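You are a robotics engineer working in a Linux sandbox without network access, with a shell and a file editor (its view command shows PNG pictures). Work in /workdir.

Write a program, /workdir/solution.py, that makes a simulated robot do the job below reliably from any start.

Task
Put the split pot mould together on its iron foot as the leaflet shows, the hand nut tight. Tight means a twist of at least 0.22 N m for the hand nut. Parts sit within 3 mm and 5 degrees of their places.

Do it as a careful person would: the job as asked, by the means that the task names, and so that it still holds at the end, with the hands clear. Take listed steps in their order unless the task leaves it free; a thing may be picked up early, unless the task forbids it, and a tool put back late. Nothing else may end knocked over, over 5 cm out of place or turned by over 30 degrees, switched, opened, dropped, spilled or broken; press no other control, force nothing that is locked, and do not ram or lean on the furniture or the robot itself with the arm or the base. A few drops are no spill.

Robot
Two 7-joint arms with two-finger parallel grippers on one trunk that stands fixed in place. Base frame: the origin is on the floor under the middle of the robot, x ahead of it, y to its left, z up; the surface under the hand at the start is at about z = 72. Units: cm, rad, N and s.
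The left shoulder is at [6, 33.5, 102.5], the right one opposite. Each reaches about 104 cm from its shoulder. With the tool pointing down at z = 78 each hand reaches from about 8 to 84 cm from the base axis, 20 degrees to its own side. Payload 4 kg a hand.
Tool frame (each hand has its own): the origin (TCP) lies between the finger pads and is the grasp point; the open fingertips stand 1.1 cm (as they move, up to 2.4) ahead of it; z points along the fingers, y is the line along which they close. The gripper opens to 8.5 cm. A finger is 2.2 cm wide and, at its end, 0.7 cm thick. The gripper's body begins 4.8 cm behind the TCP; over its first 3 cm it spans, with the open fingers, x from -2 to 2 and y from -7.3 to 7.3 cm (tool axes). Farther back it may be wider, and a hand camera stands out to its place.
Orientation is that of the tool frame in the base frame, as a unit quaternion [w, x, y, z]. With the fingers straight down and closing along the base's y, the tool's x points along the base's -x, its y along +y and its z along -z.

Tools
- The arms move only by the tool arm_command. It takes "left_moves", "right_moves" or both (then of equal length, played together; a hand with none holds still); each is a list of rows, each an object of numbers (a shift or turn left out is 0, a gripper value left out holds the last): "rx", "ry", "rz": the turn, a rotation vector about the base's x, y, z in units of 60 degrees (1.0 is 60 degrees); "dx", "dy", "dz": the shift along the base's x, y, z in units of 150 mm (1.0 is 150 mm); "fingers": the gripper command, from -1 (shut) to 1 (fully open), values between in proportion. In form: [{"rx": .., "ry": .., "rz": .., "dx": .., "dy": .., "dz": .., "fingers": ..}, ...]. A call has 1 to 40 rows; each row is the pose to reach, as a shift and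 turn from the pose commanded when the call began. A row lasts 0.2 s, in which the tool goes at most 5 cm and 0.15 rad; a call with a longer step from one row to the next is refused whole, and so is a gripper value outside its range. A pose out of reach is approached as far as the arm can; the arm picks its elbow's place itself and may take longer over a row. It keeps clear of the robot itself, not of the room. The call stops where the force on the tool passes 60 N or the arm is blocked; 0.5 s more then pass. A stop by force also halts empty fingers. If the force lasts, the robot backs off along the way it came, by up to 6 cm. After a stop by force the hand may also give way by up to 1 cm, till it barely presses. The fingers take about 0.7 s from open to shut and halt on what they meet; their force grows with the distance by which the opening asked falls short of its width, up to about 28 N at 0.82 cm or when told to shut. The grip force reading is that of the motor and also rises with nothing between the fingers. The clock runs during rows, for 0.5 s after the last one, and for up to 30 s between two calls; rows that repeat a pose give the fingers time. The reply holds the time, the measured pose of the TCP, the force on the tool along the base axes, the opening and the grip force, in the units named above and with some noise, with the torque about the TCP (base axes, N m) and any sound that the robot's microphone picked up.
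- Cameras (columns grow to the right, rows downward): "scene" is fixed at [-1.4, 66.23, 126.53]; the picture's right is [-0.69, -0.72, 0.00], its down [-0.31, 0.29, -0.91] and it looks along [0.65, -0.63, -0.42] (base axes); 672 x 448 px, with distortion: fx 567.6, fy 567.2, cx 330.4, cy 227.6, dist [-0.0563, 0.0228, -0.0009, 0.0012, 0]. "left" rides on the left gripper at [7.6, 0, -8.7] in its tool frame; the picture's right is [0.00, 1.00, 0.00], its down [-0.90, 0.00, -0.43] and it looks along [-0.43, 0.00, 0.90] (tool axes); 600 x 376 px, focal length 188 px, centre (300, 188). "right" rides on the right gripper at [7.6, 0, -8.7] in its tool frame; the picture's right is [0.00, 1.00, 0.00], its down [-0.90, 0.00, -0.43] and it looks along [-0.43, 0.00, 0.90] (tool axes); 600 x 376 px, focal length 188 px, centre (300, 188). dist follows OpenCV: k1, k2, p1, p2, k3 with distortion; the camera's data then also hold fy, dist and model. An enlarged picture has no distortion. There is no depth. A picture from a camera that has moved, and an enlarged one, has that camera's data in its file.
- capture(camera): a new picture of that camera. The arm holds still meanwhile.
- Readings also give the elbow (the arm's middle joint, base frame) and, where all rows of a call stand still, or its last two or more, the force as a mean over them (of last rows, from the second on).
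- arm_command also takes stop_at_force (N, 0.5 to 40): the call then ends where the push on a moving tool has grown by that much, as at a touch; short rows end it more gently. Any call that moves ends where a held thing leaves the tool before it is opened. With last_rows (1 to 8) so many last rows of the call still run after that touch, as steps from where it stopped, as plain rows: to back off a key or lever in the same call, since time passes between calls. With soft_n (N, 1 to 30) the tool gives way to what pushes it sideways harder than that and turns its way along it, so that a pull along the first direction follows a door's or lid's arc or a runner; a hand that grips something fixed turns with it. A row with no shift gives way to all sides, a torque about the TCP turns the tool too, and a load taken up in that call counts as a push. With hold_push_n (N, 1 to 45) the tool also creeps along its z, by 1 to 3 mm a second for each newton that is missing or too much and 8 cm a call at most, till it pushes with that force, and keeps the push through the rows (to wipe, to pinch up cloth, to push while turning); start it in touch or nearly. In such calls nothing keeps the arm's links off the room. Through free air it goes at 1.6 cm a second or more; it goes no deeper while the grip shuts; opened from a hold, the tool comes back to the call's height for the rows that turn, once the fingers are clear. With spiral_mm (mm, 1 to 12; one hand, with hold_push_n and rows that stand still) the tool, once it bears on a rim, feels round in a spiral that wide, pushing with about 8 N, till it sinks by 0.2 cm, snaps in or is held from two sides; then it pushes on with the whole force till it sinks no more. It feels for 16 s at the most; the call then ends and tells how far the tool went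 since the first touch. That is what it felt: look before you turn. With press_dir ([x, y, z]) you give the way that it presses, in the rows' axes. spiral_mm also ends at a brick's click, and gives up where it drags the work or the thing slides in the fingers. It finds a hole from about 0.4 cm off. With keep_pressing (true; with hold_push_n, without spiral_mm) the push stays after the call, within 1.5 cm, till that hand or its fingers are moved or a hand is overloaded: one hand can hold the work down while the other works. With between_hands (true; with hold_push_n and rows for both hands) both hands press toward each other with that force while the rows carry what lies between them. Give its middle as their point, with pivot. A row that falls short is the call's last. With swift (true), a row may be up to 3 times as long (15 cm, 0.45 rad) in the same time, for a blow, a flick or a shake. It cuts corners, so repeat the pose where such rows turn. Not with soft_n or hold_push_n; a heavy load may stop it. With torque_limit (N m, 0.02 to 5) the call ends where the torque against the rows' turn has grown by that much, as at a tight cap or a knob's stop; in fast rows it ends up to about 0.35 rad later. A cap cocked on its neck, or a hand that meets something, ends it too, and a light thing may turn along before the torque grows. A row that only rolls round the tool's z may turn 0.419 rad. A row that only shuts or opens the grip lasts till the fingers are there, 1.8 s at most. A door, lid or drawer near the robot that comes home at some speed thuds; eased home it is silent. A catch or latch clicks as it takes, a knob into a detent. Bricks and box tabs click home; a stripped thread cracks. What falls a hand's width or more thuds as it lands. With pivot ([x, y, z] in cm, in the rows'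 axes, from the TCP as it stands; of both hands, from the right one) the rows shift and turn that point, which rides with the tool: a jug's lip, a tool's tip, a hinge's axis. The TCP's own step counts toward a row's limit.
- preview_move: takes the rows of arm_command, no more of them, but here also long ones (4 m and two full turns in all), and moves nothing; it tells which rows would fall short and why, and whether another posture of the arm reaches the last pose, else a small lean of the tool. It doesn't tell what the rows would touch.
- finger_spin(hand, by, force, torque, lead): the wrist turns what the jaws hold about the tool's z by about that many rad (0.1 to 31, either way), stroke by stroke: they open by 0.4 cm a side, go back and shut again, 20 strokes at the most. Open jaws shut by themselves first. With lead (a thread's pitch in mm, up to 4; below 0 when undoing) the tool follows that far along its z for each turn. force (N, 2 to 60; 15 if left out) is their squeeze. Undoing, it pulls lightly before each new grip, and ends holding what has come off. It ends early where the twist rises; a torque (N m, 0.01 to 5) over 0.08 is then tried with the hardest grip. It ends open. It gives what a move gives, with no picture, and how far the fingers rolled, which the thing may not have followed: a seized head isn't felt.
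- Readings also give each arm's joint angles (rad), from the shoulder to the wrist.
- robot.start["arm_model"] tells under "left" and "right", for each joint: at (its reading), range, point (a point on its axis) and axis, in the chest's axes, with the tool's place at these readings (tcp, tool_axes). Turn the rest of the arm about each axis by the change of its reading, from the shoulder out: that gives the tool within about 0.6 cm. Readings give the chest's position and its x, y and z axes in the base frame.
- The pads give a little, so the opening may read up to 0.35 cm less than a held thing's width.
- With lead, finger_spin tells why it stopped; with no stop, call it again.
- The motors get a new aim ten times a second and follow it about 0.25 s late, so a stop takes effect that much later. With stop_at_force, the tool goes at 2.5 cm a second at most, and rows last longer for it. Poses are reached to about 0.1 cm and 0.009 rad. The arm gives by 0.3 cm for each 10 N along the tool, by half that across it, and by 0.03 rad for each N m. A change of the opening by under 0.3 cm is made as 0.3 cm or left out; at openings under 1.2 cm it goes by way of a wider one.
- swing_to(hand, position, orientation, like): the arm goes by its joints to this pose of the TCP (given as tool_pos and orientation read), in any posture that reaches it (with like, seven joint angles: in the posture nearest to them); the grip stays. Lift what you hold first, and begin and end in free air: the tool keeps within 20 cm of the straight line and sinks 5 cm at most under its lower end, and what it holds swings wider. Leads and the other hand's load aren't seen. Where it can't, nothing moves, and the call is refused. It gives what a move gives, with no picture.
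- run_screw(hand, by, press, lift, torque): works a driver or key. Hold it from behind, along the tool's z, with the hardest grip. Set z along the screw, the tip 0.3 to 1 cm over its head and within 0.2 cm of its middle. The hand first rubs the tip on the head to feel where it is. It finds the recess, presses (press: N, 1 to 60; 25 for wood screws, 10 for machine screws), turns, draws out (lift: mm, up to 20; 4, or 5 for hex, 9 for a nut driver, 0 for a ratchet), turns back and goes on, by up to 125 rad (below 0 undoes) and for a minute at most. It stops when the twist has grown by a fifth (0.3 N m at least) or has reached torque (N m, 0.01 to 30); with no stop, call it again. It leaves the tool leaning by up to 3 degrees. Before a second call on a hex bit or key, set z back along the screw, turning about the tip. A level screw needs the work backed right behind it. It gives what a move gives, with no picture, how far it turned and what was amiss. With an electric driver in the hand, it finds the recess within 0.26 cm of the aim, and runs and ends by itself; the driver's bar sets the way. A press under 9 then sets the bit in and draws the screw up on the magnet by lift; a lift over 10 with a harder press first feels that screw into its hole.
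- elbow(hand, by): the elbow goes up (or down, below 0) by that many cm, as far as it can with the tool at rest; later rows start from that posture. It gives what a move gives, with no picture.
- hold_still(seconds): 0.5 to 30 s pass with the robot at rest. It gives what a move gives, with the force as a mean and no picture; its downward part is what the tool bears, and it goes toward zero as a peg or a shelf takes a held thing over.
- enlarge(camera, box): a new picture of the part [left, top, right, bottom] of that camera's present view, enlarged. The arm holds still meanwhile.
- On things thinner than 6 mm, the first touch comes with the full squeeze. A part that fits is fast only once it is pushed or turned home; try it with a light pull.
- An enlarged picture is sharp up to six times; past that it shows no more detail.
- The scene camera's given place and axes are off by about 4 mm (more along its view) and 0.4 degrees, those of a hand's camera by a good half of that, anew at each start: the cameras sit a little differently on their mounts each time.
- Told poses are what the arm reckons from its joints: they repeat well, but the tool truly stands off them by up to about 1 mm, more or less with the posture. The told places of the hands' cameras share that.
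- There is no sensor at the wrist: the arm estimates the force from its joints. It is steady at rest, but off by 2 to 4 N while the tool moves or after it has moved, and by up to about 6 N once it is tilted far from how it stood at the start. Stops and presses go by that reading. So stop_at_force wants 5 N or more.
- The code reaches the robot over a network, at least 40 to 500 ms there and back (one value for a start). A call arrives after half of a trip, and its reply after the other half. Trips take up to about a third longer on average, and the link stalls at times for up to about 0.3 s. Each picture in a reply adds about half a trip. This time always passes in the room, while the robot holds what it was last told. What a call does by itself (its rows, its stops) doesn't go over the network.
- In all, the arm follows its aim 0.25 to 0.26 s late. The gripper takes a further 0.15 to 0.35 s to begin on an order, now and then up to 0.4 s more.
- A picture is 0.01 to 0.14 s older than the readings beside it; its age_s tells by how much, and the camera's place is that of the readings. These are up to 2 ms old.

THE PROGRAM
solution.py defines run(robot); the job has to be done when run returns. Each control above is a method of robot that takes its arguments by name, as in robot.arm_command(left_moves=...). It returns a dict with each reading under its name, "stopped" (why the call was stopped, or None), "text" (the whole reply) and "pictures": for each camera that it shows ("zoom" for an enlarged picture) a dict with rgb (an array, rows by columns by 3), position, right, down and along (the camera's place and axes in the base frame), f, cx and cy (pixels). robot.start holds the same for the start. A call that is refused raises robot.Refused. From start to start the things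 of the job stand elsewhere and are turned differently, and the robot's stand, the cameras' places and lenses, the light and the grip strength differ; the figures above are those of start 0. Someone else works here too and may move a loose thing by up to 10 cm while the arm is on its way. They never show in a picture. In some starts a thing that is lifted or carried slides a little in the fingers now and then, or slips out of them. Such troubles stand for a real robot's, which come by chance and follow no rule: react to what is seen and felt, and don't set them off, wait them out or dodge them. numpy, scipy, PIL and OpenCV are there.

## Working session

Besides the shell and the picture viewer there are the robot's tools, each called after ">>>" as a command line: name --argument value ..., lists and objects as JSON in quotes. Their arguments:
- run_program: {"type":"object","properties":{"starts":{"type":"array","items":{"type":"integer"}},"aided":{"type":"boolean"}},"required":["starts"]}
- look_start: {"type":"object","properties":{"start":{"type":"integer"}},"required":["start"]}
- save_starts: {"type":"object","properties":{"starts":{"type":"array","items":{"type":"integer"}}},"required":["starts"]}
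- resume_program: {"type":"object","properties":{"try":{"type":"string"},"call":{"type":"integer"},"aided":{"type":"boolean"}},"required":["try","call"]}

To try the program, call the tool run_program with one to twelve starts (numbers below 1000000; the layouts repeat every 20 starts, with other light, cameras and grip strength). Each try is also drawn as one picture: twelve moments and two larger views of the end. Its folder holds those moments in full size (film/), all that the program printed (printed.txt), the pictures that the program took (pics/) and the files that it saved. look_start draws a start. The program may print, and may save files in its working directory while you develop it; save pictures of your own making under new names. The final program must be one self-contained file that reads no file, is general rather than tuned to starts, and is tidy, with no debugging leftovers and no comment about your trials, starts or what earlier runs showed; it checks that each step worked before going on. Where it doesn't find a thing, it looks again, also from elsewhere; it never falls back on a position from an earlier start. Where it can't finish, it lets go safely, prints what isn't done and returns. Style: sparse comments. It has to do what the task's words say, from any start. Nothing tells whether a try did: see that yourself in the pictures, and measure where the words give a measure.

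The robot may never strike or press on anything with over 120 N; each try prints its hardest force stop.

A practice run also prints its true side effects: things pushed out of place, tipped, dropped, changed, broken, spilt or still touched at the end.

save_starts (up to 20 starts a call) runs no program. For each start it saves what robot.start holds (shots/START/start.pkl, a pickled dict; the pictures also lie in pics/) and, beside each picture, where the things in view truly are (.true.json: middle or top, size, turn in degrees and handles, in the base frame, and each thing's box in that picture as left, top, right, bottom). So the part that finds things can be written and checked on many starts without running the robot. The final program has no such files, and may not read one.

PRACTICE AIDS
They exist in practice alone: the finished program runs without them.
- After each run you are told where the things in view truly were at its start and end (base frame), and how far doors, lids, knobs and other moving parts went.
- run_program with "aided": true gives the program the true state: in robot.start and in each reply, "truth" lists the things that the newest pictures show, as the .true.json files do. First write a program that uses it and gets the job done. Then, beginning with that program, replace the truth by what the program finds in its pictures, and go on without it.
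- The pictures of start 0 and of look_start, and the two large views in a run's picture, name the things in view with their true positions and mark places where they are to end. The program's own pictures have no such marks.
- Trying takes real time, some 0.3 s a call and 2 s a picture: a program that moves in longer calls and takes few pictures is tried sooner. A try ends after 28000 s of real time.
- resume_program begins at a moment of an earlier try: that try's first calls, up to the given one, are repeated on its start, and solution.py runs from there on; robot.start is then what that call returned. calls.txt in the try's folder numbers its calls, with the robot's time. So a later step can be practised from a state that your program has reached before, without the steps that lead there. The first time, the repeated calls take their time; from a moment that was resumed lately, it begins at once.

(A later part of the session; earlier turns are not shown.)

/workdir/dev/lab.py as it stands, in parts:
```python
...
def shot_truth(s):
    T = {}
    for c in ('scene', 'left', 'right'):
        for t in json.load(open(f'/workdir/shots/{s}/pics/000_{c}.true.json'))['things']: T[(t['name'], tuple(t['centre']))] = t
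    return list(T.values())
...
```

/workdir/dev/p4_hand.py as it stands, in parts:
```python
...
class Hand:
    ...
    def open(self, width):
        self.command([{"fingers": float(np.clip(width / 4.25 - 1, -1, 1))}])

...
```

```bash
cd /workdir/dev; cat p3_find.py; cat devlog.py; cat lab.py; cat /tmp/brief.sh /tmp/sum.sh /tmp/t8.py /tmp/t9.py; ls /workdir/runs | tail -20
```

```text
# Brightness, red over green and yellow over blue, against the bench's own: mean and spread.
COLOURS = {
    "bench": ((-0.06, 0.0, 0.01), (0.2, 0.03, 0.05)),
    "foot": ((-0.45, -0.35, -0.11), (0.25, 0.08, 0.05)),
    "core": ((-0.75, 0.24, 0.31), (0.45, 0.06, 0.1)),
    "narrow": ((-0.95, 0.13, 0.1), (0.35, 0.045, 0.06)),
    "wide": ((-0.15, 0.11, 0.31), (0.32, 0.05, 0.085)),
    "plate": ((0.0, -0.07, -0.11), (0.28, 0.03, 0.04)),
    "nut": ((-0.9, -0.07, -0.12), (0.25, 0.035, 0.05)),
}
# Height, inner and outer radius of a ring that lies inside the part however it rests, and a radius outside it.
PROBES = {"foot": (1.2, 5.0, 5.9, 6.6), "core": (2.5, 0, 1.8, 4.2), "narrow": (2.0, 0, 1.3, 4.0),
          "wide": (2.0, 0, 1.5, 5.0), "plate": (0.5, 0, 2.8, 4.0), "nut": (1.2, 0, 1.3, 2.4)}
CELL = 0.4
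BENCH_X, BENCH_Y = np.arange(22, 88, CELL), np.arange(-52, 56, CELL)


def sample(image, uv):
    return cv2.remap(image, uv.astype(np.float32), None, cv2.INTER_LINEAR)


def bench_grid(z, stride=1):
    return np.dstack(np.broadcast_arrays(BENCH_X[::stride, None], BENCH_Y[None, ::stride], z))


def likeness(view, table):
    """For each kind of part, a map of how much each pixel looks like it."""
    if view.likeness is None:
        grid = bench_grid(table, 3).reshape(-1, 3)
        grid = grid[(grid[:, 0] > 38) & (grid[:, 0] < 68)]
        tone = cv2.GaussianBlur(view.tone, (0, 0), 0.8)
        seen = view.project(grid[view.unblocked(grid)])
        bench = np.median(sample(tone, seen[None])[0] if len(seen) > 20 else tone.reshape(-1, 3), axis=0)
        colour = (tone - bench) @ np.array([[1 / 3, 1 / 3, 1 / 3], [1, -1, 0], [0.5, 0.5, -1]], np.float32).T
        odds = {kind: np.exp(-0.5 * (((colour - np.float32(mean)) / np.float32(spread)) ** 2).sum(2))
                for kind, (mean, spread) in COLOURS.items()}
        total = sum(odds.values()) + 0.01
        view.likeness = {kind: value / total for kind, value in odds.items()}
    return view.likeness


def ring_mean(image, inner, outer):
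    ticks = np.arange(-round(outer / CELL), round(outer / CELL) + 1) * CELL
    radius = np.hypot(ticks[:, None], ticks[None])
    ring = ((radius >= inner) & (radius <= outer)).astype(np.float32)
    return cv2.filter2D(image, -1, ring / ring.sum())


def colour_peaks(kind, views, table, known=()):
    """Places on the bench where the views agree on the part's colour, best first."""
    height, inner, outer, beyond = PROBES[kind]
    grid, coarse = bench_grid(table + height), bench_grid(table + height, 3)
    total, seen = np.zeros((2, *grid.shape[:2]), np.float32)
    for view in views:
        free = view.unblocked(coarse.reshape(-1, 3), known).reshape(coarse.shape[:2])
        free = np.kron(free, np.ones((3, 3)))[:len(BENCH_X), :len(BENCH_Y)]
        total += free * sample(likeness(view, table)[kind], view.project(grid))
        seen += free
    agreed = (total / (seen + 0.3)) ** 2
    score = ring_mean(agreed, inner, outer) - ring_mean(agreed, beyond, beyond + 1.2)
    peaks = []
    while len(peaks) < 14 and score.max() > 0.05:
        point = grid.reshape(-1, 3)[score.argmax()]
        peaks.append(np.array([point[0], point[1], table]))
        score[np.linalg.norm(grid - point, axis=2) < outer + 1.8] = 0
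    return peaks


def colour_share(body, views, table, others=()):
    points = body.inner_points()
    values = [sample(likeness(view, table)[body.kind], view.project(points)[None])[0][view.unblocked(points, others)]
              for view in views]
    values = np.concatenate(values)
    return float(values.mean()) if len(values) else 0.0


def lying(kind, up):
    return Body(kind, Pose(R=onto(up, Z)))


def rests(kind):
    """The part in each way that it can rest on the level."""
    ups = {"core": [Z, X, turn(Z * CORE_FLAT) @ X, turn(-Z * CORE_FLAT) @ X], "narrow": [Z, X, -X, Y],
           "wide": [Z, X, -X], "plate": [Z, -Z], "nut": [Z, -Z, turn(Z * np.pi / 12) @ X]}[kind]
    return [lying(kind, up) for up in ups]


def leanings(kind):
    """The part tilted in all ways, as when it leans on something."""
    symmetry = SHAPES[kind].symmetry
    return [lying(kind, turn(Z * bearing) @ turn(Y * tilt) @ Z)
            for tilt in np.arange(0.35, 1.6 if kind in BLOCKS else 3.0, 0.35)
            for bearing in np.arange(0, 2 * np.pi / symmetry, 0.35 / np.sin(tilt))]


def resting(model, place):
    """The body as it is turned, set down with its middle over the place."""
    shape, R = model.shape, model.pose.R
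    return model.at(Pose(place - flat(R @ shape.middle) - Z * (shape.corners @ R[2]).min(), R))


def turns(body, step):
    return np.arange(0, 2 * np.pi / (body.shape.symmetry if abs(body.pose.R[2, 2]) > 0.99 else 1) - 0.01, step)


def match_at(model, place, views, others, reach, spread=RESTING):
    """The best fit of a part that lies in this way near the place: the body and its score."""
    body, _ = search(resting(model, place), views, Z, turns(model, 0.17), reach, 0.3, others)
    body, _ = fit(body, views, spread, others, reaches=(0.5, 0.3))
    return search(body, views, Z, [0], 0.4, 0.2, others)


def sightings(models, places, views, table, known, reach):
    """For each place, the model that matches best there and how sure that is."""
    for place in places:
        matches = [match_at(model, place, views, known, reach) for model in models]
        scored = [(body, max(score, 0) * np.sqrt(colour_share(body, views, table, known)))
                  for body, score in matches if not body.overlaps(known)]
        if scored:
            yield max(scored, key=second)


def free_peaks(kind, views, table, known):
    return [place for place in colour_peaks(kind, views, table, known)
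            if all(body.distance(place[None] + Z * PROBES[kind][0])[0] > 0.3 for body in known)]


def find(kind, views, table, known, count=1):
    """Up to count standing parts of this kind that are clear of the known bodies."""
    found = []
    places = free_peaks(kind, views, table, known)
    for body, score in sightings([Body(kind, Pose())], places, views, table, known, 3.6 if kind == "wide" else 1.8):
        twins = [entry for entry in found if length(entry[0].middle - body.middle) < 2.8]
        if score > max([0.25, *map(second, twins)]):
            found = [entry for entry in found if entry not in twins] + [(body, score)]
        if sum(score > 0.5 for _, score in found) >= count:
            break
    return [body for body, _ in sorted(found, key=second, reverse=True)[:count]]


def identify(kind, place, views, table, known):
    """The part near the place, in whatever way it lies, as close views from several sides show it; or None."""
    fits = []
    for models in (rests(kind), leanings(kind)):
        matches = sorted((match_at(model, place, views, known, 2.7, LOOSE) for model in models), key=second)
        fits += [fit(body, views, LOOSE, known) for body, _ in matches[-8:]]
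        fits = [(body, support) for body, support in fits
                if support > 0.72 and body.corners[:, 2].min() > table - 0.2 and not body.overlaps(known)]
        if any(support > 0.8 for _, support in fits):
            break
    if not fits:
        return None
    body = max(fits, key=second)[0]
    if kind in BLOCKS and body.lean > np.pi / 2:
        return body.at(body.pose.turned(body.pose.R[:, 0] * np.pi, body.middle))
    return body


def find_leaflet(views, table):
    tiles = [Body("leaflet", Pose([x, y, table])) for x in (56, 68, 80) for y in range(-24, 40, 12)]
    body, score = max((search(tile, views, Z, np.arange(-0.36, 0.37, 0.06), 7, 0.7) for tile in tiles), key=second)
    body, score = search(fit(body, views, RESTING, reaches=(1, 0.6))[0], views, Z, [0], 0.7, 0.7)
    return body if score > 0.15 else None




# ---------------------------------------------------------------- development log (not in the final file)
import pickle as _pk, time as _time, traceback as _tb, sys as _sys
np.set_printoptions(suppress=True, linewidth=220, precision=2)
_LOG = dict(views=[], calls=[], fits=[])
_T = {"truth": [], "t": 0.0}
_K = {'iron mould foot': 'foot', 'dovetailed core': 'core', 'wide mould cheek': 'wide', 'narrow mould cheek': 'narrow', 'clamp plate': 'plate', 'hand nut': 'nut'}
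def _say(*a):
    print(f"[{len(_LOG['calls'])} {_T['t']:.0f}s]", *a, file=_OUT, flush=True)
_OUT = open("dev.txt", "w")
def _show(b): return f"{b.kind} {b.pose.p.round(2)} yaw {np.degrees(heading(b.pose.R[:,0])):.1f} lean {np.degrees(b.lean):.1f}"
def _true(b):
    c = [t for t in _T["truth"] if _K.get(t["name"]) == b.kind]
    if not c: return ""
    t = min(c, key=lambda t: length(t["centre"] - b.middle))
    return f" | true {t['centre'][:2]} z{t['foot_top_z']} yaw {t['yaw']} tilt {t['tilt']}"
class _Spy:
    def __init__(s, robot): s._r = robot; s.start = robot.start; s.Refused = robot.Refused
    def __getattr__(s, name):
        f = getattr(s._r, name)
        def g(**kw):
            try: r = f(**kw)
            except s._r.Refused as e:
                _say("REFUSED", name, e); raise
            _T["t"] = r.get("time", _T["t"])
            if r.get("truth"): _T["truth"] = r["truth"]
            _LOG["calls"].append((name, kw, {k: v for k, v in r.items() if k not in ("pictures", "text")}))
            if name in ("enlarge", "capture"): return r
            if name == "hold_still": return r
            h = kw.get("hand") or ("left" if "left_moves" in kw else "right")
            opts = {k: v for k, v in kw.items() if not k.endswith("_moves") and k != "hand"}
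            if h + "_tool_pos" not in r and name != "preview_move":
                _say(name, "NO READINGS", list(r)); return r
            if name == "preview_move":
                _say(name, h, r["text"][:300]); return r
            _say("  ", name if name != "arm_command" else f"cmd{len(kw[h + '_moves'])}", h[0], opts or "", np.array(r[h + "_tool_pos"]), "F", np.array(r[h + "_contact_force"]), "M", np.array(r[h + "_moment"]), "w", r[h + "_width"], "j7", r[h + "_joint angles"][6], "STOP " + str(r["stopped"])[:110] if r["stopped"] else "", *[f"{k}={v}" for k, v in r.items() if not k.startswith(("left", "right", "chest", "stopped")) and k not in ("pictures", "text", "truth", "time", "stopped")])
            if name != "arm_command" or "spiral_mm" in kw: _say("     TEXT", [l for l in r["text"].split("\n") if not l.startswith(("left_", "right_", "chest", "time", "truth"))][:4])
            return r
        return g
_pic0 = Hand.picture
def _pic(self, box, at_load=False):
    v = _pic0(self, box, at_load); v.number = len(_LOG["views"])
    _LOG["views"].append(dict(jpg=cv2.imencode(".png", v.rgb)[1], f=v.f, centre=v.centre, told=(v.told.p, v.told.R), mount=self.mount.copy(), hand=self.name, tool=(self.pose.p, self.pose.R), width=self.width, load=None if v.load is None else (v.load.kind, v.load.pose.p, v.load.pose.R, None), truth=_T["truth"], call=len(_LOG["calls"])))
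    return v
Hand.picture = _pic
_fit0 = fit
def fit(body, views, spread=RESTING, others=(), *a, **k):
    b, s = _fit0(body, views, spread, others, *a, **k)
    who = _sys._getframe(1).f_code.co_name
    if who not in ("match_at", "find_leaflet"):
        _say(f"fit/{who}/{_sys._getframe(2).f_code.co_name} v{[getattr(v, 'number', -1) for v in views]} {_show(b)} support {s:.2f}{_true(b)}")
        pack = lambda b: (b.kind, b.pose.p, b.pose.R, None if b.shape is SHAPES.get(b.kind) else b.shape.lofts)
        _LOG["fits"].append(dict(who=who, views=[getattr(v, 'number', -1) for v in views], start=pack(body), body=pack(b), others=[pack(o) for o in others], support=s, spread=spread))
    return b, s
def _trace(name, after=None):
    f = getattr(Job, name)
    def g(self, *a, **k):
        t = _time.process_time()
        _say(">", name, *[x if isinstance(x, str) else x.name for x in a if isinstance(x, (str, Hand))])
        try: r = f(self, *a, **k)
        except Trouble as e:
            _say("TROUBLE in", name, e); raise
        if after: _say("<", name, f"cpu {_time.process_time() - t:.1f}", after(self, r, *a))
        return r
    setattr(Job, name, g)
def _plan_text(j, r, *a):
    h, p, g = r
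    return f"{h.name} {_show(p)} top {g.from_top} centre {g.centre} z {g.pose.R[:, 2]} y {g.pose.R[:, 1]} tilt {tilt(p.pose @ g.pose):.2f} wind {h.wind(p.pose @ g.pose):.2f} slack {h.slack(p.pose @ g.pose):.1f}"
_trace("survey", lambda j, r, *a: "\n      ".join(_show(b) for b in j.obstacles()))
_trace("calibrate", lambda j, r, h: f"mount {h.mount[:3].round(3).tolist()} {(h.mount[3:] * 1000).round(1).tolist()} table {j.table:.2f}")
_trace("plan", _plan_text)
_trace("check_load", lambda j, r, h, *a: f"load {h.load.pose.p.round(3).tolist()} axis {h.load.pose.R[:, 2].round(3).tolist()} x {h.load.pose.R[:, 0].round(3).tolist()}")
_trace("sight", lambda j, r, *a: r and f"seat {r.p.round(3).tolist()} {np.degrees(heading(r.R[:,0])):.2f}")
_trace("insert", lambda j, r, h, s: f"off {s.inverse()(h.held.pose.p)}")
_trace("inspect", lambda j, r, b: f"suspect {_show(b)} -> {r and _show(r) + ' up ' + str(r.pose.R[2]) + _true(r)}")
for _n in ("add", "grasp", "release", "screw", "pass_over", "set_down", "leave"): _trace(_n)
_sight0 = sightings
def sightings(*a):
    for b, s in _sight0(*a):
        if _sys._getframe(1).f_code.co_name != "find": _say(f"sighting {_show(b)} {s:.2f}")
        yield b, s
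_search0 = search
def search(*a, **k):
    b, s = _search0(*a, **k)
    if _sys._getframe(1).f_code.co_name in ("find_foot", "find_parts") or _sys._getframe(2).f_code.co_name == "find_parts" and _sys._getframe(1).f_code.co_name == "<listcomp>": _say(f"search {_show(b)} {s:.2f}")
    return b, s
_run0 = run
def run(robot):
    try:
        _run0(_Spy(robot))
    except Exception:
        _say(_tb.format_exc()); print(_tb.format_exc()[-600:])
    finally:
        _say("cpu", _time.process_time())
        _pk.dump(_LOG, open("log.pkl", "wb"))
import sys, pickle, glob, time, os
sys.path.insert(0, '/workdir/dev')
from mont import mont
for f in sorted(glob.glob('/workdir/dev/p[0-9]_*.py')):
    exec(compile(open(f).read(), f, 'exec'))
KIND = {'iron mould foot': 'foot', 'dovetailed core': 'core', 'wide mould cheek': 'wide', 'narrow mould cheek': 'narrow', 'clamp plate': 'plate', 'hand nut': 'nut'}
def truth_bodies(T):
    return [Body(KIND[t['name']], Pose([t['centre'][0], t['centre'][1], t['foot_top_z'][0]], turn(Z * np.radians(t['yaw'])))) for t in T if t['name'] in KIND]
def mkview(e, mount=None):
    g = Body('gripper', Pose(*e['pose']), gripper_shape(e.get('width', 8.5))) if e.get('pose') is not None else None
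    return View(e['pic'], np.zeros(6) if mount is None else mount, g)
def draw(view, bodies, others=(), k=1):
    im = cv2.resize(view.rgb[..., ::-1].copy(), None, fx=k, fy=k, interpolation=cv2.INTER_CUBIC)
    for b in bodies:
        idx = view.visible_edges(b, [o for o in list(bodies) + list(others) if o is not b])
        for u, v in (view.project(b.pose(b.shape.edges()[0][idx])) + .5) * k - .5:
            cv2.circle(im, (int(round(u * 16)), int(round(v * 16))), 12, (0, 0, 255), -1, cv2.LINE_AA, 4)
    return im
def show(b): return f"{b.kind} {b.pose.p.round(3)} yaw {np.degrees(heading(b.pose.R[:,0])):.2f} lean {np.degrees(b.lean):.2f}"
import json
def shot_truth(s):
    T = {}
    for c in ('scene', 'left', 'right'):
        for t in json.load(open(f'/workdir/shots/{s}/pics/000_{c}.true.json'))['things']: T[(t['name'], tuple(t['centre']))] = t
    return list(T.values())
def shot_views(s):
    st = pickle.load(open(f'/workdir/shots/{s}/start.pkl', 'rb'))
    return [mkview(dict(pic=st['pictures'][h], pose=(st[h + '_tool_pos'], DOWN))) for h in ('left', 'right')], st
np.set_printoptions(suppress=True, linewidth=200)
def load_run(d):
    d = glob.glob(f'/workdir/runs/{d}*')[0] if not os.path.exists(d) else d
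    L = pickle.load(open(d + '/log.pkl', 'rb')); L['dir'] = d
    return L
def log_view(L, i, mount=None):
    e = L['views'][i]; R = e['told'][1]
    pic = dict(rgb=cv2.imdecode(e['jpg'], 1), f=e['f'], cx=e['centre'][0] + .5, cy=e['centre'][1] + .5, position=e['told'][0], right=R[:, 0], down=R[:, 1], along=R[:, 2])
    v = View(pic, e['mount'].copy() if mount is None else mount, Body('gripper', Pose(*e['tool']), gripper_shape(min(e['width'], 8.5))))
    v.load = unpack(e['load']) if e.get('load') else None
    v.tool = Pose(*e['tool']); v.truth = e['truth']
    return v
def unpack(b): return Body(b[0], Pose(b[1], b[2]), None if b[3] is None else Shape(b[3]))
def draw_fits(L, numbers, out='/tmp/m.png', cols=2):
    ims = []
    for n in numbers:
        fs = [f for f in L['fits'] if n in f['views']]
        v = log_view(L, n)
        im = draw(v, [unpack(fs[-1]['body'])], [unpack(o) for o in fs[-1]['others']]) if fs else v.rgb[..., ::-1].copy()
        cv2.putText(im, f"v{n} " + (f"{fs[-1]['support']:.2f}" if fs else ''), (4, 16), 0, 0.55, (255, 0, 255), 2); ims.append(im)
    mont(ims, cols, out)
#!/bin/sh
grep -v "^\[[0-9]* [0-9]*s\]    cmd.*[0-9] $\|TEXT\|^      [a-z]* \[\|fit/calibrate\|> plan\|> check_load\|> sight\|> insert\|> release\|fit/identify\|fit/<listcomp>\|fit/find_foot" $1/dev.txt | cut -c1-${2:-200}
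#!/bin/sh
for r in "$@"; do echo "== $r $(tail -1 $r/dev.txt)"; grep "TROUBLE in add\|TROUBLE in survey\|< inspect\|heard\|REFUSED\|> pass_over\|spiral_mm\|Traceback" $r/dev.txt | cut -c1-170; done
exec(open('/workdir/dev/lab.py').read())
class Fake:
    def __init__(s,st): s.start=st
def leaf(T):
    tl=[t for t in T if t['name']=='leaflet']
    if not tl: return None
    R=turn(Z*np.radians(tl[0]['yaw']+90)); return Body('leaflet',Pose(np.array([*tl[0]['centre'][:2],72])-R[:,0]*9.65,R))
def mk(s):
    st=pickle.load(open(f'/workdir/shots/{s}/start.pkl','rb')); T=shot_truth(s); B=truth_bodies(T)
    j=Job(Fake(st)); j.leaflet=leaf(T); j.foot=[b for b in B if b.kind=='foot'][0]; j.loose=[b for b in B if b.kind!='foot']; j.homes=[b.middle for b in j.loose]
    return j
exec(open('/tmp/t8.py').read())
for s in range(20):
    j=mk(s); out=[]; t0=time.time()
    for kind in ORDER:
        parts=[p for p in j.loose if p.kind==kind]
        h,p,g=j.plan(parts)
        c,seat=j.easiest_seat(h,p.at(g.pose.inverse()),g.width,p.pose@g.pose)
        out.append(f"{kind[:2]} {h.name[0]}{'' if g.from_top else ' SIDE'} t{tilt(p.pose@g.pose):.2f} {j.take_cost(h,p,g):.1f}+{c:.1f}")
        h.calibrated=True
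        j.loose.remove(p); j.note_fitted(Body(kind,seat))
    print(s,*out,f'{time.time()-t0:.1f}s',sep=' | ',flush=True)
016_start4
016_start9
017_start0
017_start4
018_start0
018_start4
019_start0
019_start4
020_start0
020_start9
021_start101
021_start102
021_start103
021_start105
021_start106
021_start107
021_start108
021_start110
021_start111
021_start112
```

```bash
cd /workdir/runs; /tmp/sum.sh 021_start1*; /tmp/brief.sh 021_start105 180 | sed -n 1,60p | tail -32
```

```text
== 021_start101 [200 628s] cpu 32.533940413
[112 245s] TROUBLE in add the iron foot isn't where it was seen
== 021_start102 [176 527s] cpu 29.888220625
== 021_start103 [229 741s] cpu 33.649523154
[126 296s] TROUBLE in add the wide cheek doesn't sit in the fingers as it should
[199 652s] TROUBLE in add the hand nut doesn't run down
[216 691s] < inspect cpu 1.1 suspect nut [54.71 -3.22 82.56] yaw 19.4 lean 0.0 -> nut [54.78 -3.26 82.29] yaw 17.4 lean 0.4 up [-0.   -0.01  1.  ]
== 021_start105 [500 2239s] cpu 1199.404284356
[35 92s]    cmd10 r  [33.4  -6.03 91.35] F [-1.5 -0.3  0.4] M [ 0.06 -0.08  0.13] w 3.66 j7 0.091 STOP stopped in row 6 (right hand): the held thing left the tool; the co
[35 92s] TROUBLE in add the core slipped out of the fingers
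[53 146s] < inspect cpu 15.5 suspect core [ 65.15 -10.61  74.31] yaw 155.9 lean 90.0 -> None
[62 182s] < inspect cpu 15.2 suspect core [ 65.25 -10.59  74.31] yaw -125.2 lean 90.0 -> None
[84 294s] < inspect cpu 13.7 suspect core [ 62.16 -27.52  74.31] yaw 10.0 lean 90.0 -> None
[93 329s] < inspect cpu 14.5 suspect core [66.2  -3.5  74.31] yaw 176.9 lean 90.0 -> None
[93 329s] TROUBLE in add no core can be seen
[111 414s] < inspect cpu 16.6 suspect core [ 65.24 -10.53  74.31] yaw 176.3 lean 90.0 -> None
[120 452s] < inspect cpu 16.4 suspect core [ 65.24 -10.59  74.31] yaw -151.3 lean 90.0 -> None
[142 561s] < inspect cpu 14.2 suspect core [ 62.13 -27.51  74.31] yaw -22.5 lean 90.0 -> None
[151 597s] < inspect cpu 14.6 suspect core [ 65.04 -10.09  74.31] yaw 148.3 lean 90.0 -> None
[151 597s] TROUBLE in add no core can be seen
[169 680s] < inspect cpu 13.1 suspect core [ 65.17 -10.55  74.31] yaw 29.3 lean 90.0 -> None
[178 715s] < inspect cpu 14.4 suspect core [ 65.26 -10.54  74.31] yaw -166.1 lean 90.0 -> None
[200 822s] < inspect cpu 13.5 suspect core [ 60.38 -20.55  74.31] yaw -145.2 lean 90.0 -> None
[209 857s] < inspect cpu 15.5 suspect core [66.24 -3.47 74.31] yaw 163.9 lean 90.0 -> None
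[209 857s] TROUBLE in add no core can be seen
[227 944s] < inspect cpu 16.0 suspect core [ 65.21 -10.6   74.31] yaw 87.5 lean 90.0 -> None
[236 981s] < inspect cpu 14.4 suspect core [ 65.31 -10.62  74.31] yaw 139.6 lean 90.0 -> None
[258 1091s] < inspect cpu 14.2 suspect core [ 60.35 -20.63  74.31] yaw -153.9 lean 90.0 -> None
[267 1127s] < inspect cpu 14.8 suspect core [ 65.25 -10.47  74.31] yaw 155.3 lean 90.0 -> None
[267 1127s] TROUBLE in add no core can be seen
[285 1212s] < inspect cpu 14.9 suspect core [ 60.44 -20.6   74.31] yaw 129.1 lean 90.0 -> None
[294 1248s] < inspect cpu 14.9 suspect core [ 65.26 -10.57  74.31] yaw -138.3 lean 90.0 -> None
[316 1359s] < inspect cpu 15.9 suspect core [ 60.43 -20.61  74.31] yaw -143.9 lean 90.0 -> None
[325 1396s] < inspect cpu 14.7 suspect core [ 65.19 -10.46  74.31] yaw -19.1 lean 90.0 -> None
[325 1396s] TROUBLE in add no core can be seen
[343 1481s] < inspect cpu 14.7 suspect core [ 65.21 -10.54  74.31] yaw -160.6 lean 90.0 -> None
[352 1517s] < inspect cpu 15.5 suspect core [ 65.22 -10.63  74.31] yaw -164.3 lean 90.0 -> None
[374 1629s] < inspect cpu 14.6 suspect core [ 60.42 -20.6   74.31] yaw -173.0 lean 90.0 -> None
[383 1665s] < inspect cpu 14.6 suspect core [ 65.01 -10.26  74.31] yaw -11.6 lean 90.0 -> None
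[383 1665s] TROUBLE in add no core can be seen
[401 1750s] < inspect cpu 15.6 suspect core [ 64.98 -10.57  74.31] yaw -93.5 lean 90.0 -> None
[410 1787s] < inspect cpu 15.0 suspect core [66.24 -3.49 74.31] yaw 160.0 lean 90.0 -> None
[432 1898s] < inspect cpu 15.9 suspect core [ 60.39 -20.61  74.31] yaw -88.6 lean 90.0 -> None
[441 1936s] < inspect cpu 15.0 suspect core [ 65.03 -10.28  74.31] yaw 128.0 lean 90.0 -> None
[441 1936s] TROUBLE in add no core can be seen
[459 2020s] < inspect cpu 14.4 suspect core [ 62.22 -27.33  74.31] yaw -155.5 lean 90.0 -> None
[468 2056s] < inspect cpu 14.6 suspect core [ 65.26 -10.52  74.31] yaw -21.9 lean 90.0 -> None
[490 2167s] < inspect cpu 14.2 suspect core [ 60.4  -20.62  74.31] yaw -133.1 lean 90.0 -> None
[499 2203s] < inspect cpu 14.3 suspect core [66.12 -3.45 74.31] yaw -70.0 lean 90.0 -> None
[499 2203s] TROUBLE in add no core can be seen
== 021_start106 [204 650s] cpu 30.46641013
[173 561s] TROUBLE in add the hand nut doesn't run down
[191 602s] < inspect cpu 1.3 suspect nut [62.45  5.87 82.62] yaw 13.5 lean 0.0 -> nut [62.65  6.03 82.31] yaw 16.4 lean 0.5 up [0.01 0.01 1.  ]
== 021_start107 [289 804s] cpu 45.182257582
[38 80s] TROUBLE in add the iron foot isn't where it was seen
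[115 234s] TROUBLE in add the narrow cheek slipped out of the fingers
[133 283s] < inspect cpu 2.7 suspect narrow [43.81  1.85 73.49] yaw 160.7 lean 90.0 -> narrow [43.84  1.89 73.61] yaw 32.2 lean 90.0 up [-1.    0.02  0.  ]
[142 302s] > pass_over right
[142 302s] TROUBLE in add the other hand can't take the narrow cheek over
[166 355s] > pass_over left
== 021_start108 [293 886s] cpu 70.277362859
[52 112s] TROUBLE in add the narrow cheek slipped out of the fingers
[70 165s] < inspect cpu 2.6 suspect narrow [ 46.88 -21.03  73.55] yaw 66.2 lean 90.0 -> narrow [ 46.9  -20.97  73.61] yaw -173.9 lean 89.5 up [1.   0.   0.01]
[112 259s] > pass_over right
[113 262s]    cmd16 r  [ 53.9  -27.25 100.48] F [0.5 0.8 0.8] M [-0.06  0.02 -0.12] w 0.0 j7 1.466 STOP stopped in row 12 (right hand): the held thing left the tool; the 
[113 262s] TROUBLE in add the narrow cheek slipped out of the fingers
[131 313s] < inspect cpu 2.4 suspect narrow [ 53.05 -25.    73.43] yaw 8.7 lean 90.0 -> narrow [ 52.44 -17.93  73.69] yaw -0.1 lean 89.9 up [-1.    0.02  0.  ]
[140 334s] > pass_over right
[141 338s]    cmd27 r  [ 53.61 -23.95  95.38] F [0.4 1.  0.4] M [-0.06  0.04 -0.06] w 0.0 j7 -0.049 STOP stopped in row 14 (right hand): the held thing left the tool; the
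[141 338s] TROUBLE in add the narrow cheek slipped out of the fingers
[159 388s] < inspect cpu 2.2 suspect narrow [ 69.21 -16.59  71.85] yaw 24.1 lean 0.0 -> narrow [ 69.19 -16.53  72.06] yaw 22.9 lean 0.4 up [-0.   -0.01  1.  ]
[249 578s] TROUBLE in add the fingers didn't close on the hand nut
[267 624s] < inspect cpu 1.0 suspect nut [57.91 10.62 71.85] yaw 4.1 lean 0.0 -> nut [57.85 10.6  71.96] yaw 22.4 lean 0.2 up [-0.  0.  1.]
== 021_start110 [178 538s] cpu 26.544062433
[42 107s]    cmd2 l {'spiral_mm': 4, 'hold_push_n': 10, 'press_dir': [0, 0, -1]} [63.55  7.55 80.02] F [-0.5 -0.6  0.6] M [ 0.07 -0.19 -0.11] w 4.8 j7 1.136 STOP stopped 
== 021_start111 [207 580s] cpu 34.120063439
[91 194s]    cmd2 l {'spiral_mm': 4, 'hold_push_n': 10, 'press_dir': [0, 0, -1]} [57.62 -6.87 80.23] F [0.2 0.2 1. ] M [-0.09  0.15  0.02] w 3.61 j7 0.981 STOP stopped in
[143 273s] TROUBLE in add the fingers didn't close on the clamp plate
[161 311s] < inspect cpu 0.5 suspect plate [46.96  6.67 71.88] yaw -1.5 lean 0.0 -> plate [47.03  6.55 72.06] yaw -5.2 lean 0.3 up [-0.  0.  1.]
== 021_start112 [291 823s] cpu 46.973473672
[90 173s] TROUBLE in add the wide cheek slipped out of the fingers
[122 251s] < inspect cpu 3.2 suspect wide [47.62 20.41 73.5 ] yaw 85.5 lean 90.0 -> wide [47.91 20.25 73.55] yaw 42.1 lean 89.8 up [-0.99  0.14  0.  ]
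[150 308s] > pass_over left
[225 444s]    cmd2 r {'spiral_mm': 4, 'hold_push_n': 10, 'press_dir': [0, 0, -1]} [55.24 -8.61 85.57] F [-0.6  0.  -0.9] M [ 0.08 -0.19  0.09] w 3.39 j7 -0.052 STOP stopp
[230 656s] TROUBLE in add the hand nut doesn't get tight
[249 696s] < inspect cpu 1.2 suspect nut [55.26 -8.53 82.56] yaw -1.5 lean 0.0 -> nut [55.34 -8.56 82.31] yaw 22.9 lean 0.1 up [-0. -0.  1.]
[259 739s] TROUBLE in add the hand nut doesn't get tight
[277 776s] < inspect cpu 1.2 suspect nut [55.24 -8.56 82.56] yaw 28.4 lean 0.0 -> nut [55.33 -8.57 82.33] yaw 21.8 lean 0.8 up [-0.01 -0.    1.  ]
[45 116s] sighting core [ 65.25 -10.59  74.31] yaw -125.2 lean 90.0 0.13
[45 116s] sighting core [38.43 50.7  74.31] yaw 26.3 lean 90.0 0.12
[45 116s] sighting core [ 65.15 -10.61  74.31] yaw 155.9 lean 90.0 0.14
[45 116s] sighting core [42.71 40.35 74.38] yaw -0.2 lean 90.0 0.12
[45 116s] sighting core [29.3  -4.25 74.38] yaw 89.5 lean 90.0 0.08
[45 116s] sighting core [ 63.76 -13.25  74.38] yaw 155.0 lean 90.0 0.09
[45 116s] > inspect
[53 146s] < inspect cpu 15.5 suspect core [ 65.15 -10.61  74.31] yaw 155.9 lean 90.0 -> None
[53 146s] > inspect
[62 182s] < inspect cpu 15.2 suspect core [ 65.25 -10.59  74.31] yaw -125.2 lean 90.0 -> None
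[62 182s] sighting core [47.99 10.56 75.98] yaw -174.2 lean 90.0 0.00
[62 182s] sighting core [50.43  9.38 75.98] yaw 164.6 lean 90.0 0.00
[62 182s] sighting core [47.38  9.04 75.91] yaw -124.5 lean 90.0 0.00
[62 182s] sighting core [41.92  3.11 75.91] yaw -148.5 lean 90.0 0.00
[62 182s] sighting core [47.34  0.08 75.91] yaw -89.2 lean 90.0 0.00
[62 182s] sighting core [48.69  5.96 75.98] yaw -173.5 lean 90.0 0.00
[76 248s] search narrow [ 42.29 -10.58  71.91] yaw 48.1 lean 0.0 0.63
[76 248s] search narrow [ 57.64 -10.96  71.91] yaw -49.3 lean 0.0 0.57
[76 248s] search wide [45.63 25.59 71.91] yaw 19.2 lean 0.0 0.60
[76 248s] search wide [56.12 14.74 71.91] yaw -2.2 lean 0.0 0.62
[76 248s] search plate [35.84 22.58 71.91] yaw 0.8 lean 0.0 0.60
[76 248s] search nut [50.94 36.79 71.91] yaw 24.9 lean 0.0 0.63
[76 248s] sighting core [45.92  4.67 73.52] yaw 18.5 lean 0.0 0.00
[76 248s] sighting core [66.2  -3.5  74.31] yaw 176.9 lean 90.0 0.12
[76 248s] sighting core [39.05 50.04 74.38] yaw -175.5 lean 90.0 0.11
[76 248s] sighting core [ 64.65 -14.02  74.31] yaw 141.1 lean 90.0 0.11
[76 248s] sighting core [66.34 -7.43 74.31] yaw 146.1 lean 90.0 0.08
[76 248s] sighting core [43.31 40.7  74.31] yaw -105.9 lean 90.0 0.10
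[76 248s] sighting core [ 62.16 -27.52  74.31] yaw 10.0 lean 90.0 0.16
[76 248s] > inspect
[84 294s] < inspect cpu 13.7 suspect core [ 62.16 -27.52  74.31] yaw 10.0 lean 90.0 -> None
[84 294s] > inspect
```

```bash
cd /workdir/runs; for f in */dev.txt; do grep -H -B4 "TROUBLE in add.*slipped" $f | grep "cmd\|TROUBLE" | sed 's/F \[.*\] w/w/; s/j7 [-0-9.]*//; s/\/dev.txt//' | cut -c1-150 | tail -3; done 2>/dev/null | head -90
```

```text
016_start9-[335 872s]    cmd3 l  [53.76 17.2  76.11] w 3.41  
016_start9-[336 873s]    cmd10 l  [53.79 17.17 87.86] w 0.0  STOP stopped in row 5 (left hand): the held thing left the tool; the commanded pose is no
016_start9:[336 873s] TROUBLE in add the clamp plate slipped out of the fingers
017_start0-[30 72s]    cmd3 r  [59.72 -8.59 79.47] w 4.8  
017_start0-[31 74s]    cmd10 r  [59.72 -8.59 91.39] w 3.72  STOP stopped in row 5 (right hand): the held thing left the tool; the commanded pose is no
017_start0:[31 74s] TROUBLE in add the core slipped out of the fingers
019_start0-[238 558s]    cmd16 l  [38.09  2.61 87.78] w 0.0  STOP stopped in row 14 (left hand): the held thing left the tool; the commanded pose is n
019_start0-[238 558s] TROUBLE in sight the clamp plate slipped out of the fingers
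019_start0:[238 558s] TROUBLE in add the clamp plate slipped out of the fingers
020_start0-[483 1149s]    cmd3 l  [58.78  4.28 75.68] w 3.28  
020_start0-[484 1150s]    cmd10 l  [58.68  4.26 87.77] w 0.0  STOP stopped in row 6 (left hand): the held thing left the tool; the commanded pose is n
020_start0:[484 1150s] TROUBLE in add the hand nut slipped out of the fingers
021_start105-[34 90s]    cmd3 r  [33.38 -6.06 79.46] w 4.81  
021_start105-[35 92s]    cmd10 r  [33.4  -6.03 91.35] w 3.66  STOP stopped in row 6 (right hand): the held thing left the tool; the commanded pose is 
021_start105:[35 92s] TROUBLE in add the core slipped out of the fingers
021_start107-[114 232s]    cmd3 l  [53.44 -0.37 79.66] w 3.6  
021_start107-[115 234s]    cmd10 l  [53.39 -0.43 90.9 ] w 0.0  STOP stopped in row 4 (left hand): the held thing left the tool; the commanded pose is 
021_start107:[115 234s] TROUBLE in add the narrow cheek slipped out of the fingers
021_start108-[141 338s]    cmd27 r  [ 53.61 -23.95  95.38] w 0.0  STOP stopped in row 14 (right hand): the held thing left the tool; the commanded pos
021_start108-[141 338s] TROUBLE in pass_over the narrow cheek slipped out of the fingers
021_start108:[141 338s] TROUBLE in add the narrow cheek slipped out of the fingers
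021_start112-[89 172s]    cmd3 r  [43.97 16.56 80.29] w 3.04  
021_start112-[90 173s]    cmd10 r  [43.98 16.55 91.74] w 0.0  STOP stopped in row 4 (right hand): the held thing left the tool; the commanded pose is 
021_start112:[90 173s] TROUBLE in add the wide cheek slipped out of the fingers
```

```bash
cat > /tmp/t12.py <<'E'
exec(open('/tmp/t8.py').read())
T=shot_truth(5)
for t in T: print({k:v for k,v in t.items() if k!='box'})
E
python /tmp/t12.py | cut -c1-260
```

```text
{'name': 'iron mould foot', 'centre': [46.0, 4.8, 77.8], 'size': [12.0, 12.0, 11.6], 'yaw': -90.0, 'tilt': 0, 'foot_top_z': [72.0, 83.6]}
{'name': 'dovetailed core', 'centre': [33.4, -5.9, 75.5], 'size': [4.8, 4.8, 7.0], 'yaw': 46.0, 'tilt': 0, 'foot_top_z': [72.0, 79.0]}
{'name': 'wide mould cheek', 'centre': [56.3, 14.9, 75.5], 'size': [3.2, 9.3, 7.0], 'yaw': -3.0, 'tilt': 0, 'foot_top_z': [72.0, 79.0]}
{'name': 'wide mould cheek', 'centre': [45.8, 25.8, 75.5], 'size': [3.2, 9.3, 7.0], 'yaw': 19.0, 'tilt': 0, 'foot_top_z': [72.0, 79.0]}
{'name': 'narrow mould cheek', 'centre': [42.4, -10.4, 75.5], 'size': [3.2, 3.6, 7.0], 'yaw': 46.0, 'tilt': 0, 'foot_top_z': [72.0, 79.0]}
{'name': 'narrow mould cheek', 'centre': [57.8, -11.0, 75.5], 'size': [3.2, 3.6, 7.0], 'yaw': -52.0, 'tilt': 0, 'foot_top_z': [72.0, 79.0]}
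{'name': 'clamp plate', 'centre': [36.1, 22.7, 72.8], 'size': [7.2, 7.2, 1.7], 'yaw': 104.0, 'tilt': 0, 'foot_top_z': [72.0, 73.7]}
{'name': 'hand nut', 'centre': [51.2, 37.0, 72.8], 'size': [3.4, 3.4, 1.7], 'yaw': 178.0, 'tilt': 0, 'foot_top_z': [72.0, 73.7]}
{'name': 'blank plywood tag', 'centre': [43.0, 39.0, 72.1], 'size': [10.0, 5.6, 0.2], 'yaw': -90.0, 'tilt': 0, 'foot_top_z': [72.0, 72.2]}
{'name': 'leaflet', 'centre': [73.2, 19.8, 85.3], 'size': [42.0, 19.3, 26.5], 'yaw': -88.0, 'tilt': 0, 'foot_top_z': [72.0, 98.5]}
{'name': 'rubber stamp', 'centre': [39.0, 54.0, 75.9], 'size': [6.2, 3.2, 7.8], 'yaw': 90.0, 'tilt': 0, 'foot_top_z': [72.0, 79.8], 'handles': [[39.0, 54.0, 78.1]]}
{'name': 'trigger of the sprayer', 'centre': [61.2, -35.1, 89.1], 'handles': [[61.3, -34.4, 88.6]], 'moves': 'turns', 'axis': [-0.98, 0.17, 0.0], 'pivot': [61.1, -35.5, 91.6], 'now': -0.0, 'shut_open': [0.0, 20.0]}
{'name': 'spray head of the water sprayer', 'centre': [60.8, -37.3, 83.1], 'size': [9.0, 3.6, 20.6], 'yaw': -100.0, 'tilt': 0, 'foot_top_z': [72.8, 93.4]}
{'name': 'sanding block', 'centre': [67.0, -9.0, 73.5], 'size': [11.0, 6.2, 3.0], 'yaw': 80.0, 'tilt': 0, 'foot_top_z': [72.0, 75.0]}
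{'name': 'small bristle brush', 'centre': [62.0, -25.0, 73.7], 'size': [9.5, 3.6, 3.4], 'yaw': 105.0, 'tilt': 0, 'foot_top_z': [72.0, 75.4]}
```

```bash
cd /workdir/runs; for r in 021_start103 021_start106 021_start112 021_start102; do echo == $r; grep -A1 "finger_spin\|> screw" $r/dev.txt | grep -v "^--" | sed 's/F \[[^]]*\]//' | cut -c1-330 | head -24; done
```

```text
== 021_start103
[194 438s] > screw left
[195 498s]    finger_spin l {'by': 12.5, 'force': 15, 'torque': 0.15, 'lead': 1.25} [54.77 -3.2  85.43]  M [ 0.17 -0.14  0.16] w 4.88 j7 0.939  fingers rolled=12.497 strokes=6
[195 498s]      TEXT ['fingers rolled: 12.497', 'strokes: 6']
[196 563s]    finger_spin l {'by': 12.5, 'force': 15, 'torque': 0.15, 'lead': 1.25} [54.76 -3.19 85.34]  M [0.14 0.02 0.14] w 4.76 j7 0.888  fingers rolled=12.497 strokes=6
[196 563s]      TEXT ['fingers rolled: 12.497', 'strokes: 6']
[197 627s]    finger_spin l {'by': 12.5, 'force': 15, 'torque': 0.15, 'lead': 1.25} [54.78 -3.17 85.16]  M [-0.05 -0.05  0.16] w 4.76 j7 0.843  fingers rolled=12.497 strokes=6
[197 627s]      TEXT ['fingers rolled: 12.497', 'strokes: 6']
[198 640s]    finger_spin l {'by': 12.5, 'force': 15, 'torque': 0.15, 'lead': 1.25} [54.78 -3.17 85.19]  M [0.1  0.09 0.23] w 4.76 j7 1.049 STOP the twist at the wrist rose to the torque asked for fingers rolled=0.035 strokes=2
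[198 640s]      TEXT ['fingers rolled: 0.035', 'strokes: 2', 'stopped: the twist at the wrist rose to the torque asked for']
[199 652s]    finger_spin l {'by': 12.5, 'force': 15, 'torque': 0.15, 'lead': 1.25} [54.79 -3.18 85.24]  M [-0.16 -0.12  0.22] w 4.76 j7 1.061 STOP the twist at the wrist rose to the torque asked for fingers rolled=0.017 strokes=2
[199 652s]      TEXT ['fingers rolled: 0.017', 'strokes: 2', 'stopped: the twist at the wrist rose to the torque asked for']
[223 705s] > screw right
[224 718s]    finger_spin r {'by': 12.5, 'force': 15, 'torque': 0.15, 'lead': 1.25} [54.76 -3.19 85.1 ]  M [ 0.04 -0.23  0.12] w 4.88 j7 -1.018 STOP the twist at the wrist rose to the torque asked for fingers rolled=0.017 strokes=2
[224 718s]      TEXT ['fingers rolled: 0.017', 'strokes: 2', 'stopped: the twist at the wrist rose to the torque asked for']
[225 731s]    finger_spin r {'by': 1.2, 'force': 15, 'torque': 0.36, 'lead': 1.25} [54.77 -3.19 85.1 ]  M [ 0.33 -0.37  0.02] w 4.76 j7 -1.18 STOP the twist at the wrist rose to the torque asked for fingers rolled=0.017 strokes=2
[225 731s]      TEXT ['fingers rolled: 0.017', 'strokes: 2', 'stopped: the twist at the wrist rose to the torque asked for']
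== 021_start106
[168 350s] > screw left
[169 410s]    finger_spin l {'by': 12.5, 'force': 15, 'torque': 0.15, 'lead': 1.25} [62.6   5.99 85.7 ]  M [-0.02  0.21  0.05] w 5.12 j7 1.14  fingers rolled=12.497 strokes=6
[169 410s]      TEXT ['fingers rolled: 12.497', 'strokes: 6']
[170 473s]    finger_spin l {'by': 12.5, 'force': 15, 'torque': 0.15, 'lead': 1.25} [62.61  5.96 85.56]  M [ 0.42  0.17 -0.25] w 5.12 j7 1.103  fingers rolled=12.497 strokes=6
[170 473s]      TEXT ['fingers rolled: 12.497', 'strokes: 6']
[171 536s]    finger_spin l {'by': 12.5, 'force': 15, 'torque': 0.15, 'lead': 1.25} [62.56  5.94 85.39]  M [0.1  0.33 0.03] w 5.12 j7 1.03  fingers rolled=12.497 strokes=6
[171 536s]      TEXT ['fingers rolled: 12.497', 'strokes: 6']
[172 549s]    finger_spin l {'by': 12.5, 'force': 15, 'torque': 0.15, 'lead': 1.25} [62.55  5.94 85.41]  M [0.23 0.17 0.01] w 5.12 j7 1.333 STOP the twist at the wrist rose to the torque asked for fingers rolled=0.209 strokes=2
[172 549s]      TEXT ['fingers rolled: 0.209', 'strokes: 2', 'stopped: the twist at the wrist rose to the torque asked for']
[173 561s]    finger_spin l {'by': 12.5, 'force': 15, 'torque': 0.15, 'lead': 1.25} [62.55  5.96 85.43]  M [-0.03  0.2   0.17] w 5.12 j7 1.361 STOP the twist at the wrist rose to the torque asked for fingers rolled=0.017 strokes=2
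[173 561s]      TEXT ['fingers rolled: 0.017', 'strokes: 2', 'stopped: the twist at the wrist rose to the torque asked for']
[198 616s] > screw left
[199 628s]    finger_spin l {'by': 12.5, 'force': 15, 'torque': 0.15, 'lead': 1.25} [62.71  5.92 85.03]  M [0.14 0.35 0.02] w 5.08 j7 -0.042 STOP the twist at the wrist rose to the torque asked for fingers rolled=0.035 strokes=2
[199 628s]      TEXT ['fingers rolled: 0.035', 'strokes: 2', 'stopped: the twist at the wrist rose to the torque asked for']
[200 643s]    finger_spin l {'by': 1.2, 'force': 15, 'torque': 0.36, 'lead': 1.25} [62.67  5.89 85.08]  M [-0.12  0.5  -0.12] w 5.08 j7 0.593 STOP the twist at the wrist rose to the torque asked for fingers rolled=0.489 strokes=2
[200 643s]      TEXT ['fingers rolled: 0.489', 'strokes: 2', 'stopped: the twist at the wrist rose to the torque asked for']
== 021_start112
[225 444s] > screw right
[226 496s]    finger_spin r {'by': 12.5, 'force': 15, 'torque': 0.15, 'lead': 1.25} [55.28 -8.61 85.26]  M [ 0.03 -0.11  0.02] w 5.09 j7 -2.812  fingers rolled=12.497 strokes=5
[226 496s]      TEXT ['fingers rolled: 12.497', 'strokes: 5']
[227 557s]    finger_spin r {'by': 12.5, 'force': 15, 'torque': 0.15, 'lead': 1.25} [55.33 -8.58 85.03]  M [ 0.03 -0.2  -0.02] w 5.09 j7 -2.766  fingers rolled=12.497 strokes=5
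[227 557s]      TEXT ['fingers rolled: 12.497', 'strokes: 5']
[228 618s]    finger_spin r {'by': 12.5, 'force': 15, 'torque': 0.15, 'lead': 1.25} [55.29 -8.58 84.77]  M [ 0.07 -0.05  0.09] w 4.99 j7 -2.728  fingers rolled=12.497 strokes=5
[228 618s]      TEXT ['fingers rolled: 12.497', 'strokes: 5']
[229 640s]    finger_spin r {'by': 12.5, 'force': 15, 'torque': 0.15, 'lead': 1.25} [55.24 -8.58 84.78]  M [-0.03 -0.19  0.05] w 4.96 j7 -0.271 STOP the twist at the wrist rose to the torque asked for fingers rolled=0.035 strokes=2
[229 640s]      TEXT ['fingers rolled: 0.035', 'strokes: 2', 'stopped: the twist at the wrist rose to the torque asked for']
[230 656s]    finger_spin r {'by': 1.2, 'force': 15, 'torque': 0.36, 'lead': 1.25} [55.25 -8.53 84.8 ]  M [-0.05  0.05 -0.01] w 4.86 j7 -1.429  fingers rolled=1.204 strokes=3
[230 656s]      TEXT ['fingers rolled: 1.204', 'strokes: 3']
[257 712s] > screw right
[258 723s]    finger_spin r {'by': 12.5, 'force': 15, 'torque': 0.15, 'lead': 1.25} [55.33 -8.51 84.95]  M [0.03 0.06 0.01] w 4.86 j7 1.569 STOP the twist at the wrist rose to the torque asked for fingers rolled=0.0 strokes=2
[258 723s]      TEXT ['fingers rolled: 0.0', 'strokes: 2', 'stopped: the twist at the wrist rose to the torque asked for']
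[259 739s]    finger_spin r {'by': 1.2, 'force': 15, 'torque': 0.36, 'lead': 1.25} [55.36 -8.56 84.99]  M [ 0.13 -0.04 -0.01] w 4.86 j7 1.073  fingers rolled=1.204 strokes=2
[259 739s]      TEXT ['fingers rolled: 1.204', 'strokes: 2']
[285 790s] > screw right
[286 802s]    finger_spin r {'by': 12.5, 'force': 15, 'torque': 0.15, 'lead': 1.25} [55.39 -8.61 85.05]  M [-0.11 -0.1   0.09] w 4.86 j7 1.501 STOP the twist at the wrist rose to the torque asked for fingers rolled=0.0 strokes=2
[286 802s]      TEXT ['fingers rolled: 0.0', 'strokes: 2', 'stopped: the twist at the wrist rose to the torque asked for']
[287 816s]    finger_spin r {'by': 1.2, 'force': 15, 'torque': 0.36, 'lead': 1.25} [55.34 -8.6  85.07]  M [ 0.09 -0.03  0.08] w 4.93 j7 0.892 STOP the twist at the wrist rose to the torque asked for fingers rolled=0.628 strokes=2
[287 816s]      TEXT ['fingers rolled: 0.628', 'strokes: 2', 'stopped: the twist at the wrist rose to the torque asked for']
== 021_start102
[167 312s] > screw left
[168 372s]    finger_spin l {'by': 12.5, 'force': 15, 'torque': 0.15, 'lead': 1.25} [47.64  3.73 85.28]  M [0.21 0.05 0.2 ] w 5.08 j7 1.307  fingers rolled=12.497 strokes=6
[168 372s]      TEXT ['fingers rolled: 12.497', 'strokes: 6']
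[169 434s]    finger_spin l {'by': 12.5, 'force': 15, 'torque': 0.15, 'lead': 1.25} [47.69  3.72 84.98]  M [-0.04 -0.07  0.1 ] w 5.08 j7 1.26  fingers rolled=12.497 strokes=6
[169 434s]      TEXT ['fingers rolled: 12.497', 'strokes: 6']
[170 495s]    finger_spin l {'by': 12.5, 'force': 15, 'torque': 0.15, 'lead': 1.25} [47.57  3.72 84.71]  M [ 0.03 -0.04  0.18] w 5.08 j7 1.203  fingers rolled=12.497 strokes=6
[170 495s]      TEXT ['fingers rolled: 12.497', 'strokes: 6']
[171 507s]    finger_spin l {'by': 12.5, 'force': 15, 'torque': 0.15, 'lead': 1.25} [47.52  3.67 84.76]  M [-0.02 -0.08  0.16] w 4.84 j7 1.307 STOP the twist at the wrist rose to the torque asked for fingers rolled=0.035 strokes=2
[171 507s]      TEXT ['fingers rolled: 0.035', 'strokes: 2', 'stopped: the twist at the wrist rose to the torque asked for']
[172 520s]    finger_spin l {'by': 1.2, 'force': 15, 'torque': 0.36, 'lead': 1.25} [47.53  3.67 84.79]  M [-0.02  0.    0.25] w 4.76 j7 1.468 STOP the twist at the wrist rose to the torque asked for fingers rolled=0.017 strokes=2
[172 520s]      TEXT ['fingers rolled: 0.017', 'strokes: 2', 'stopped: the twist at the wrist rose to the torque asked for']
```

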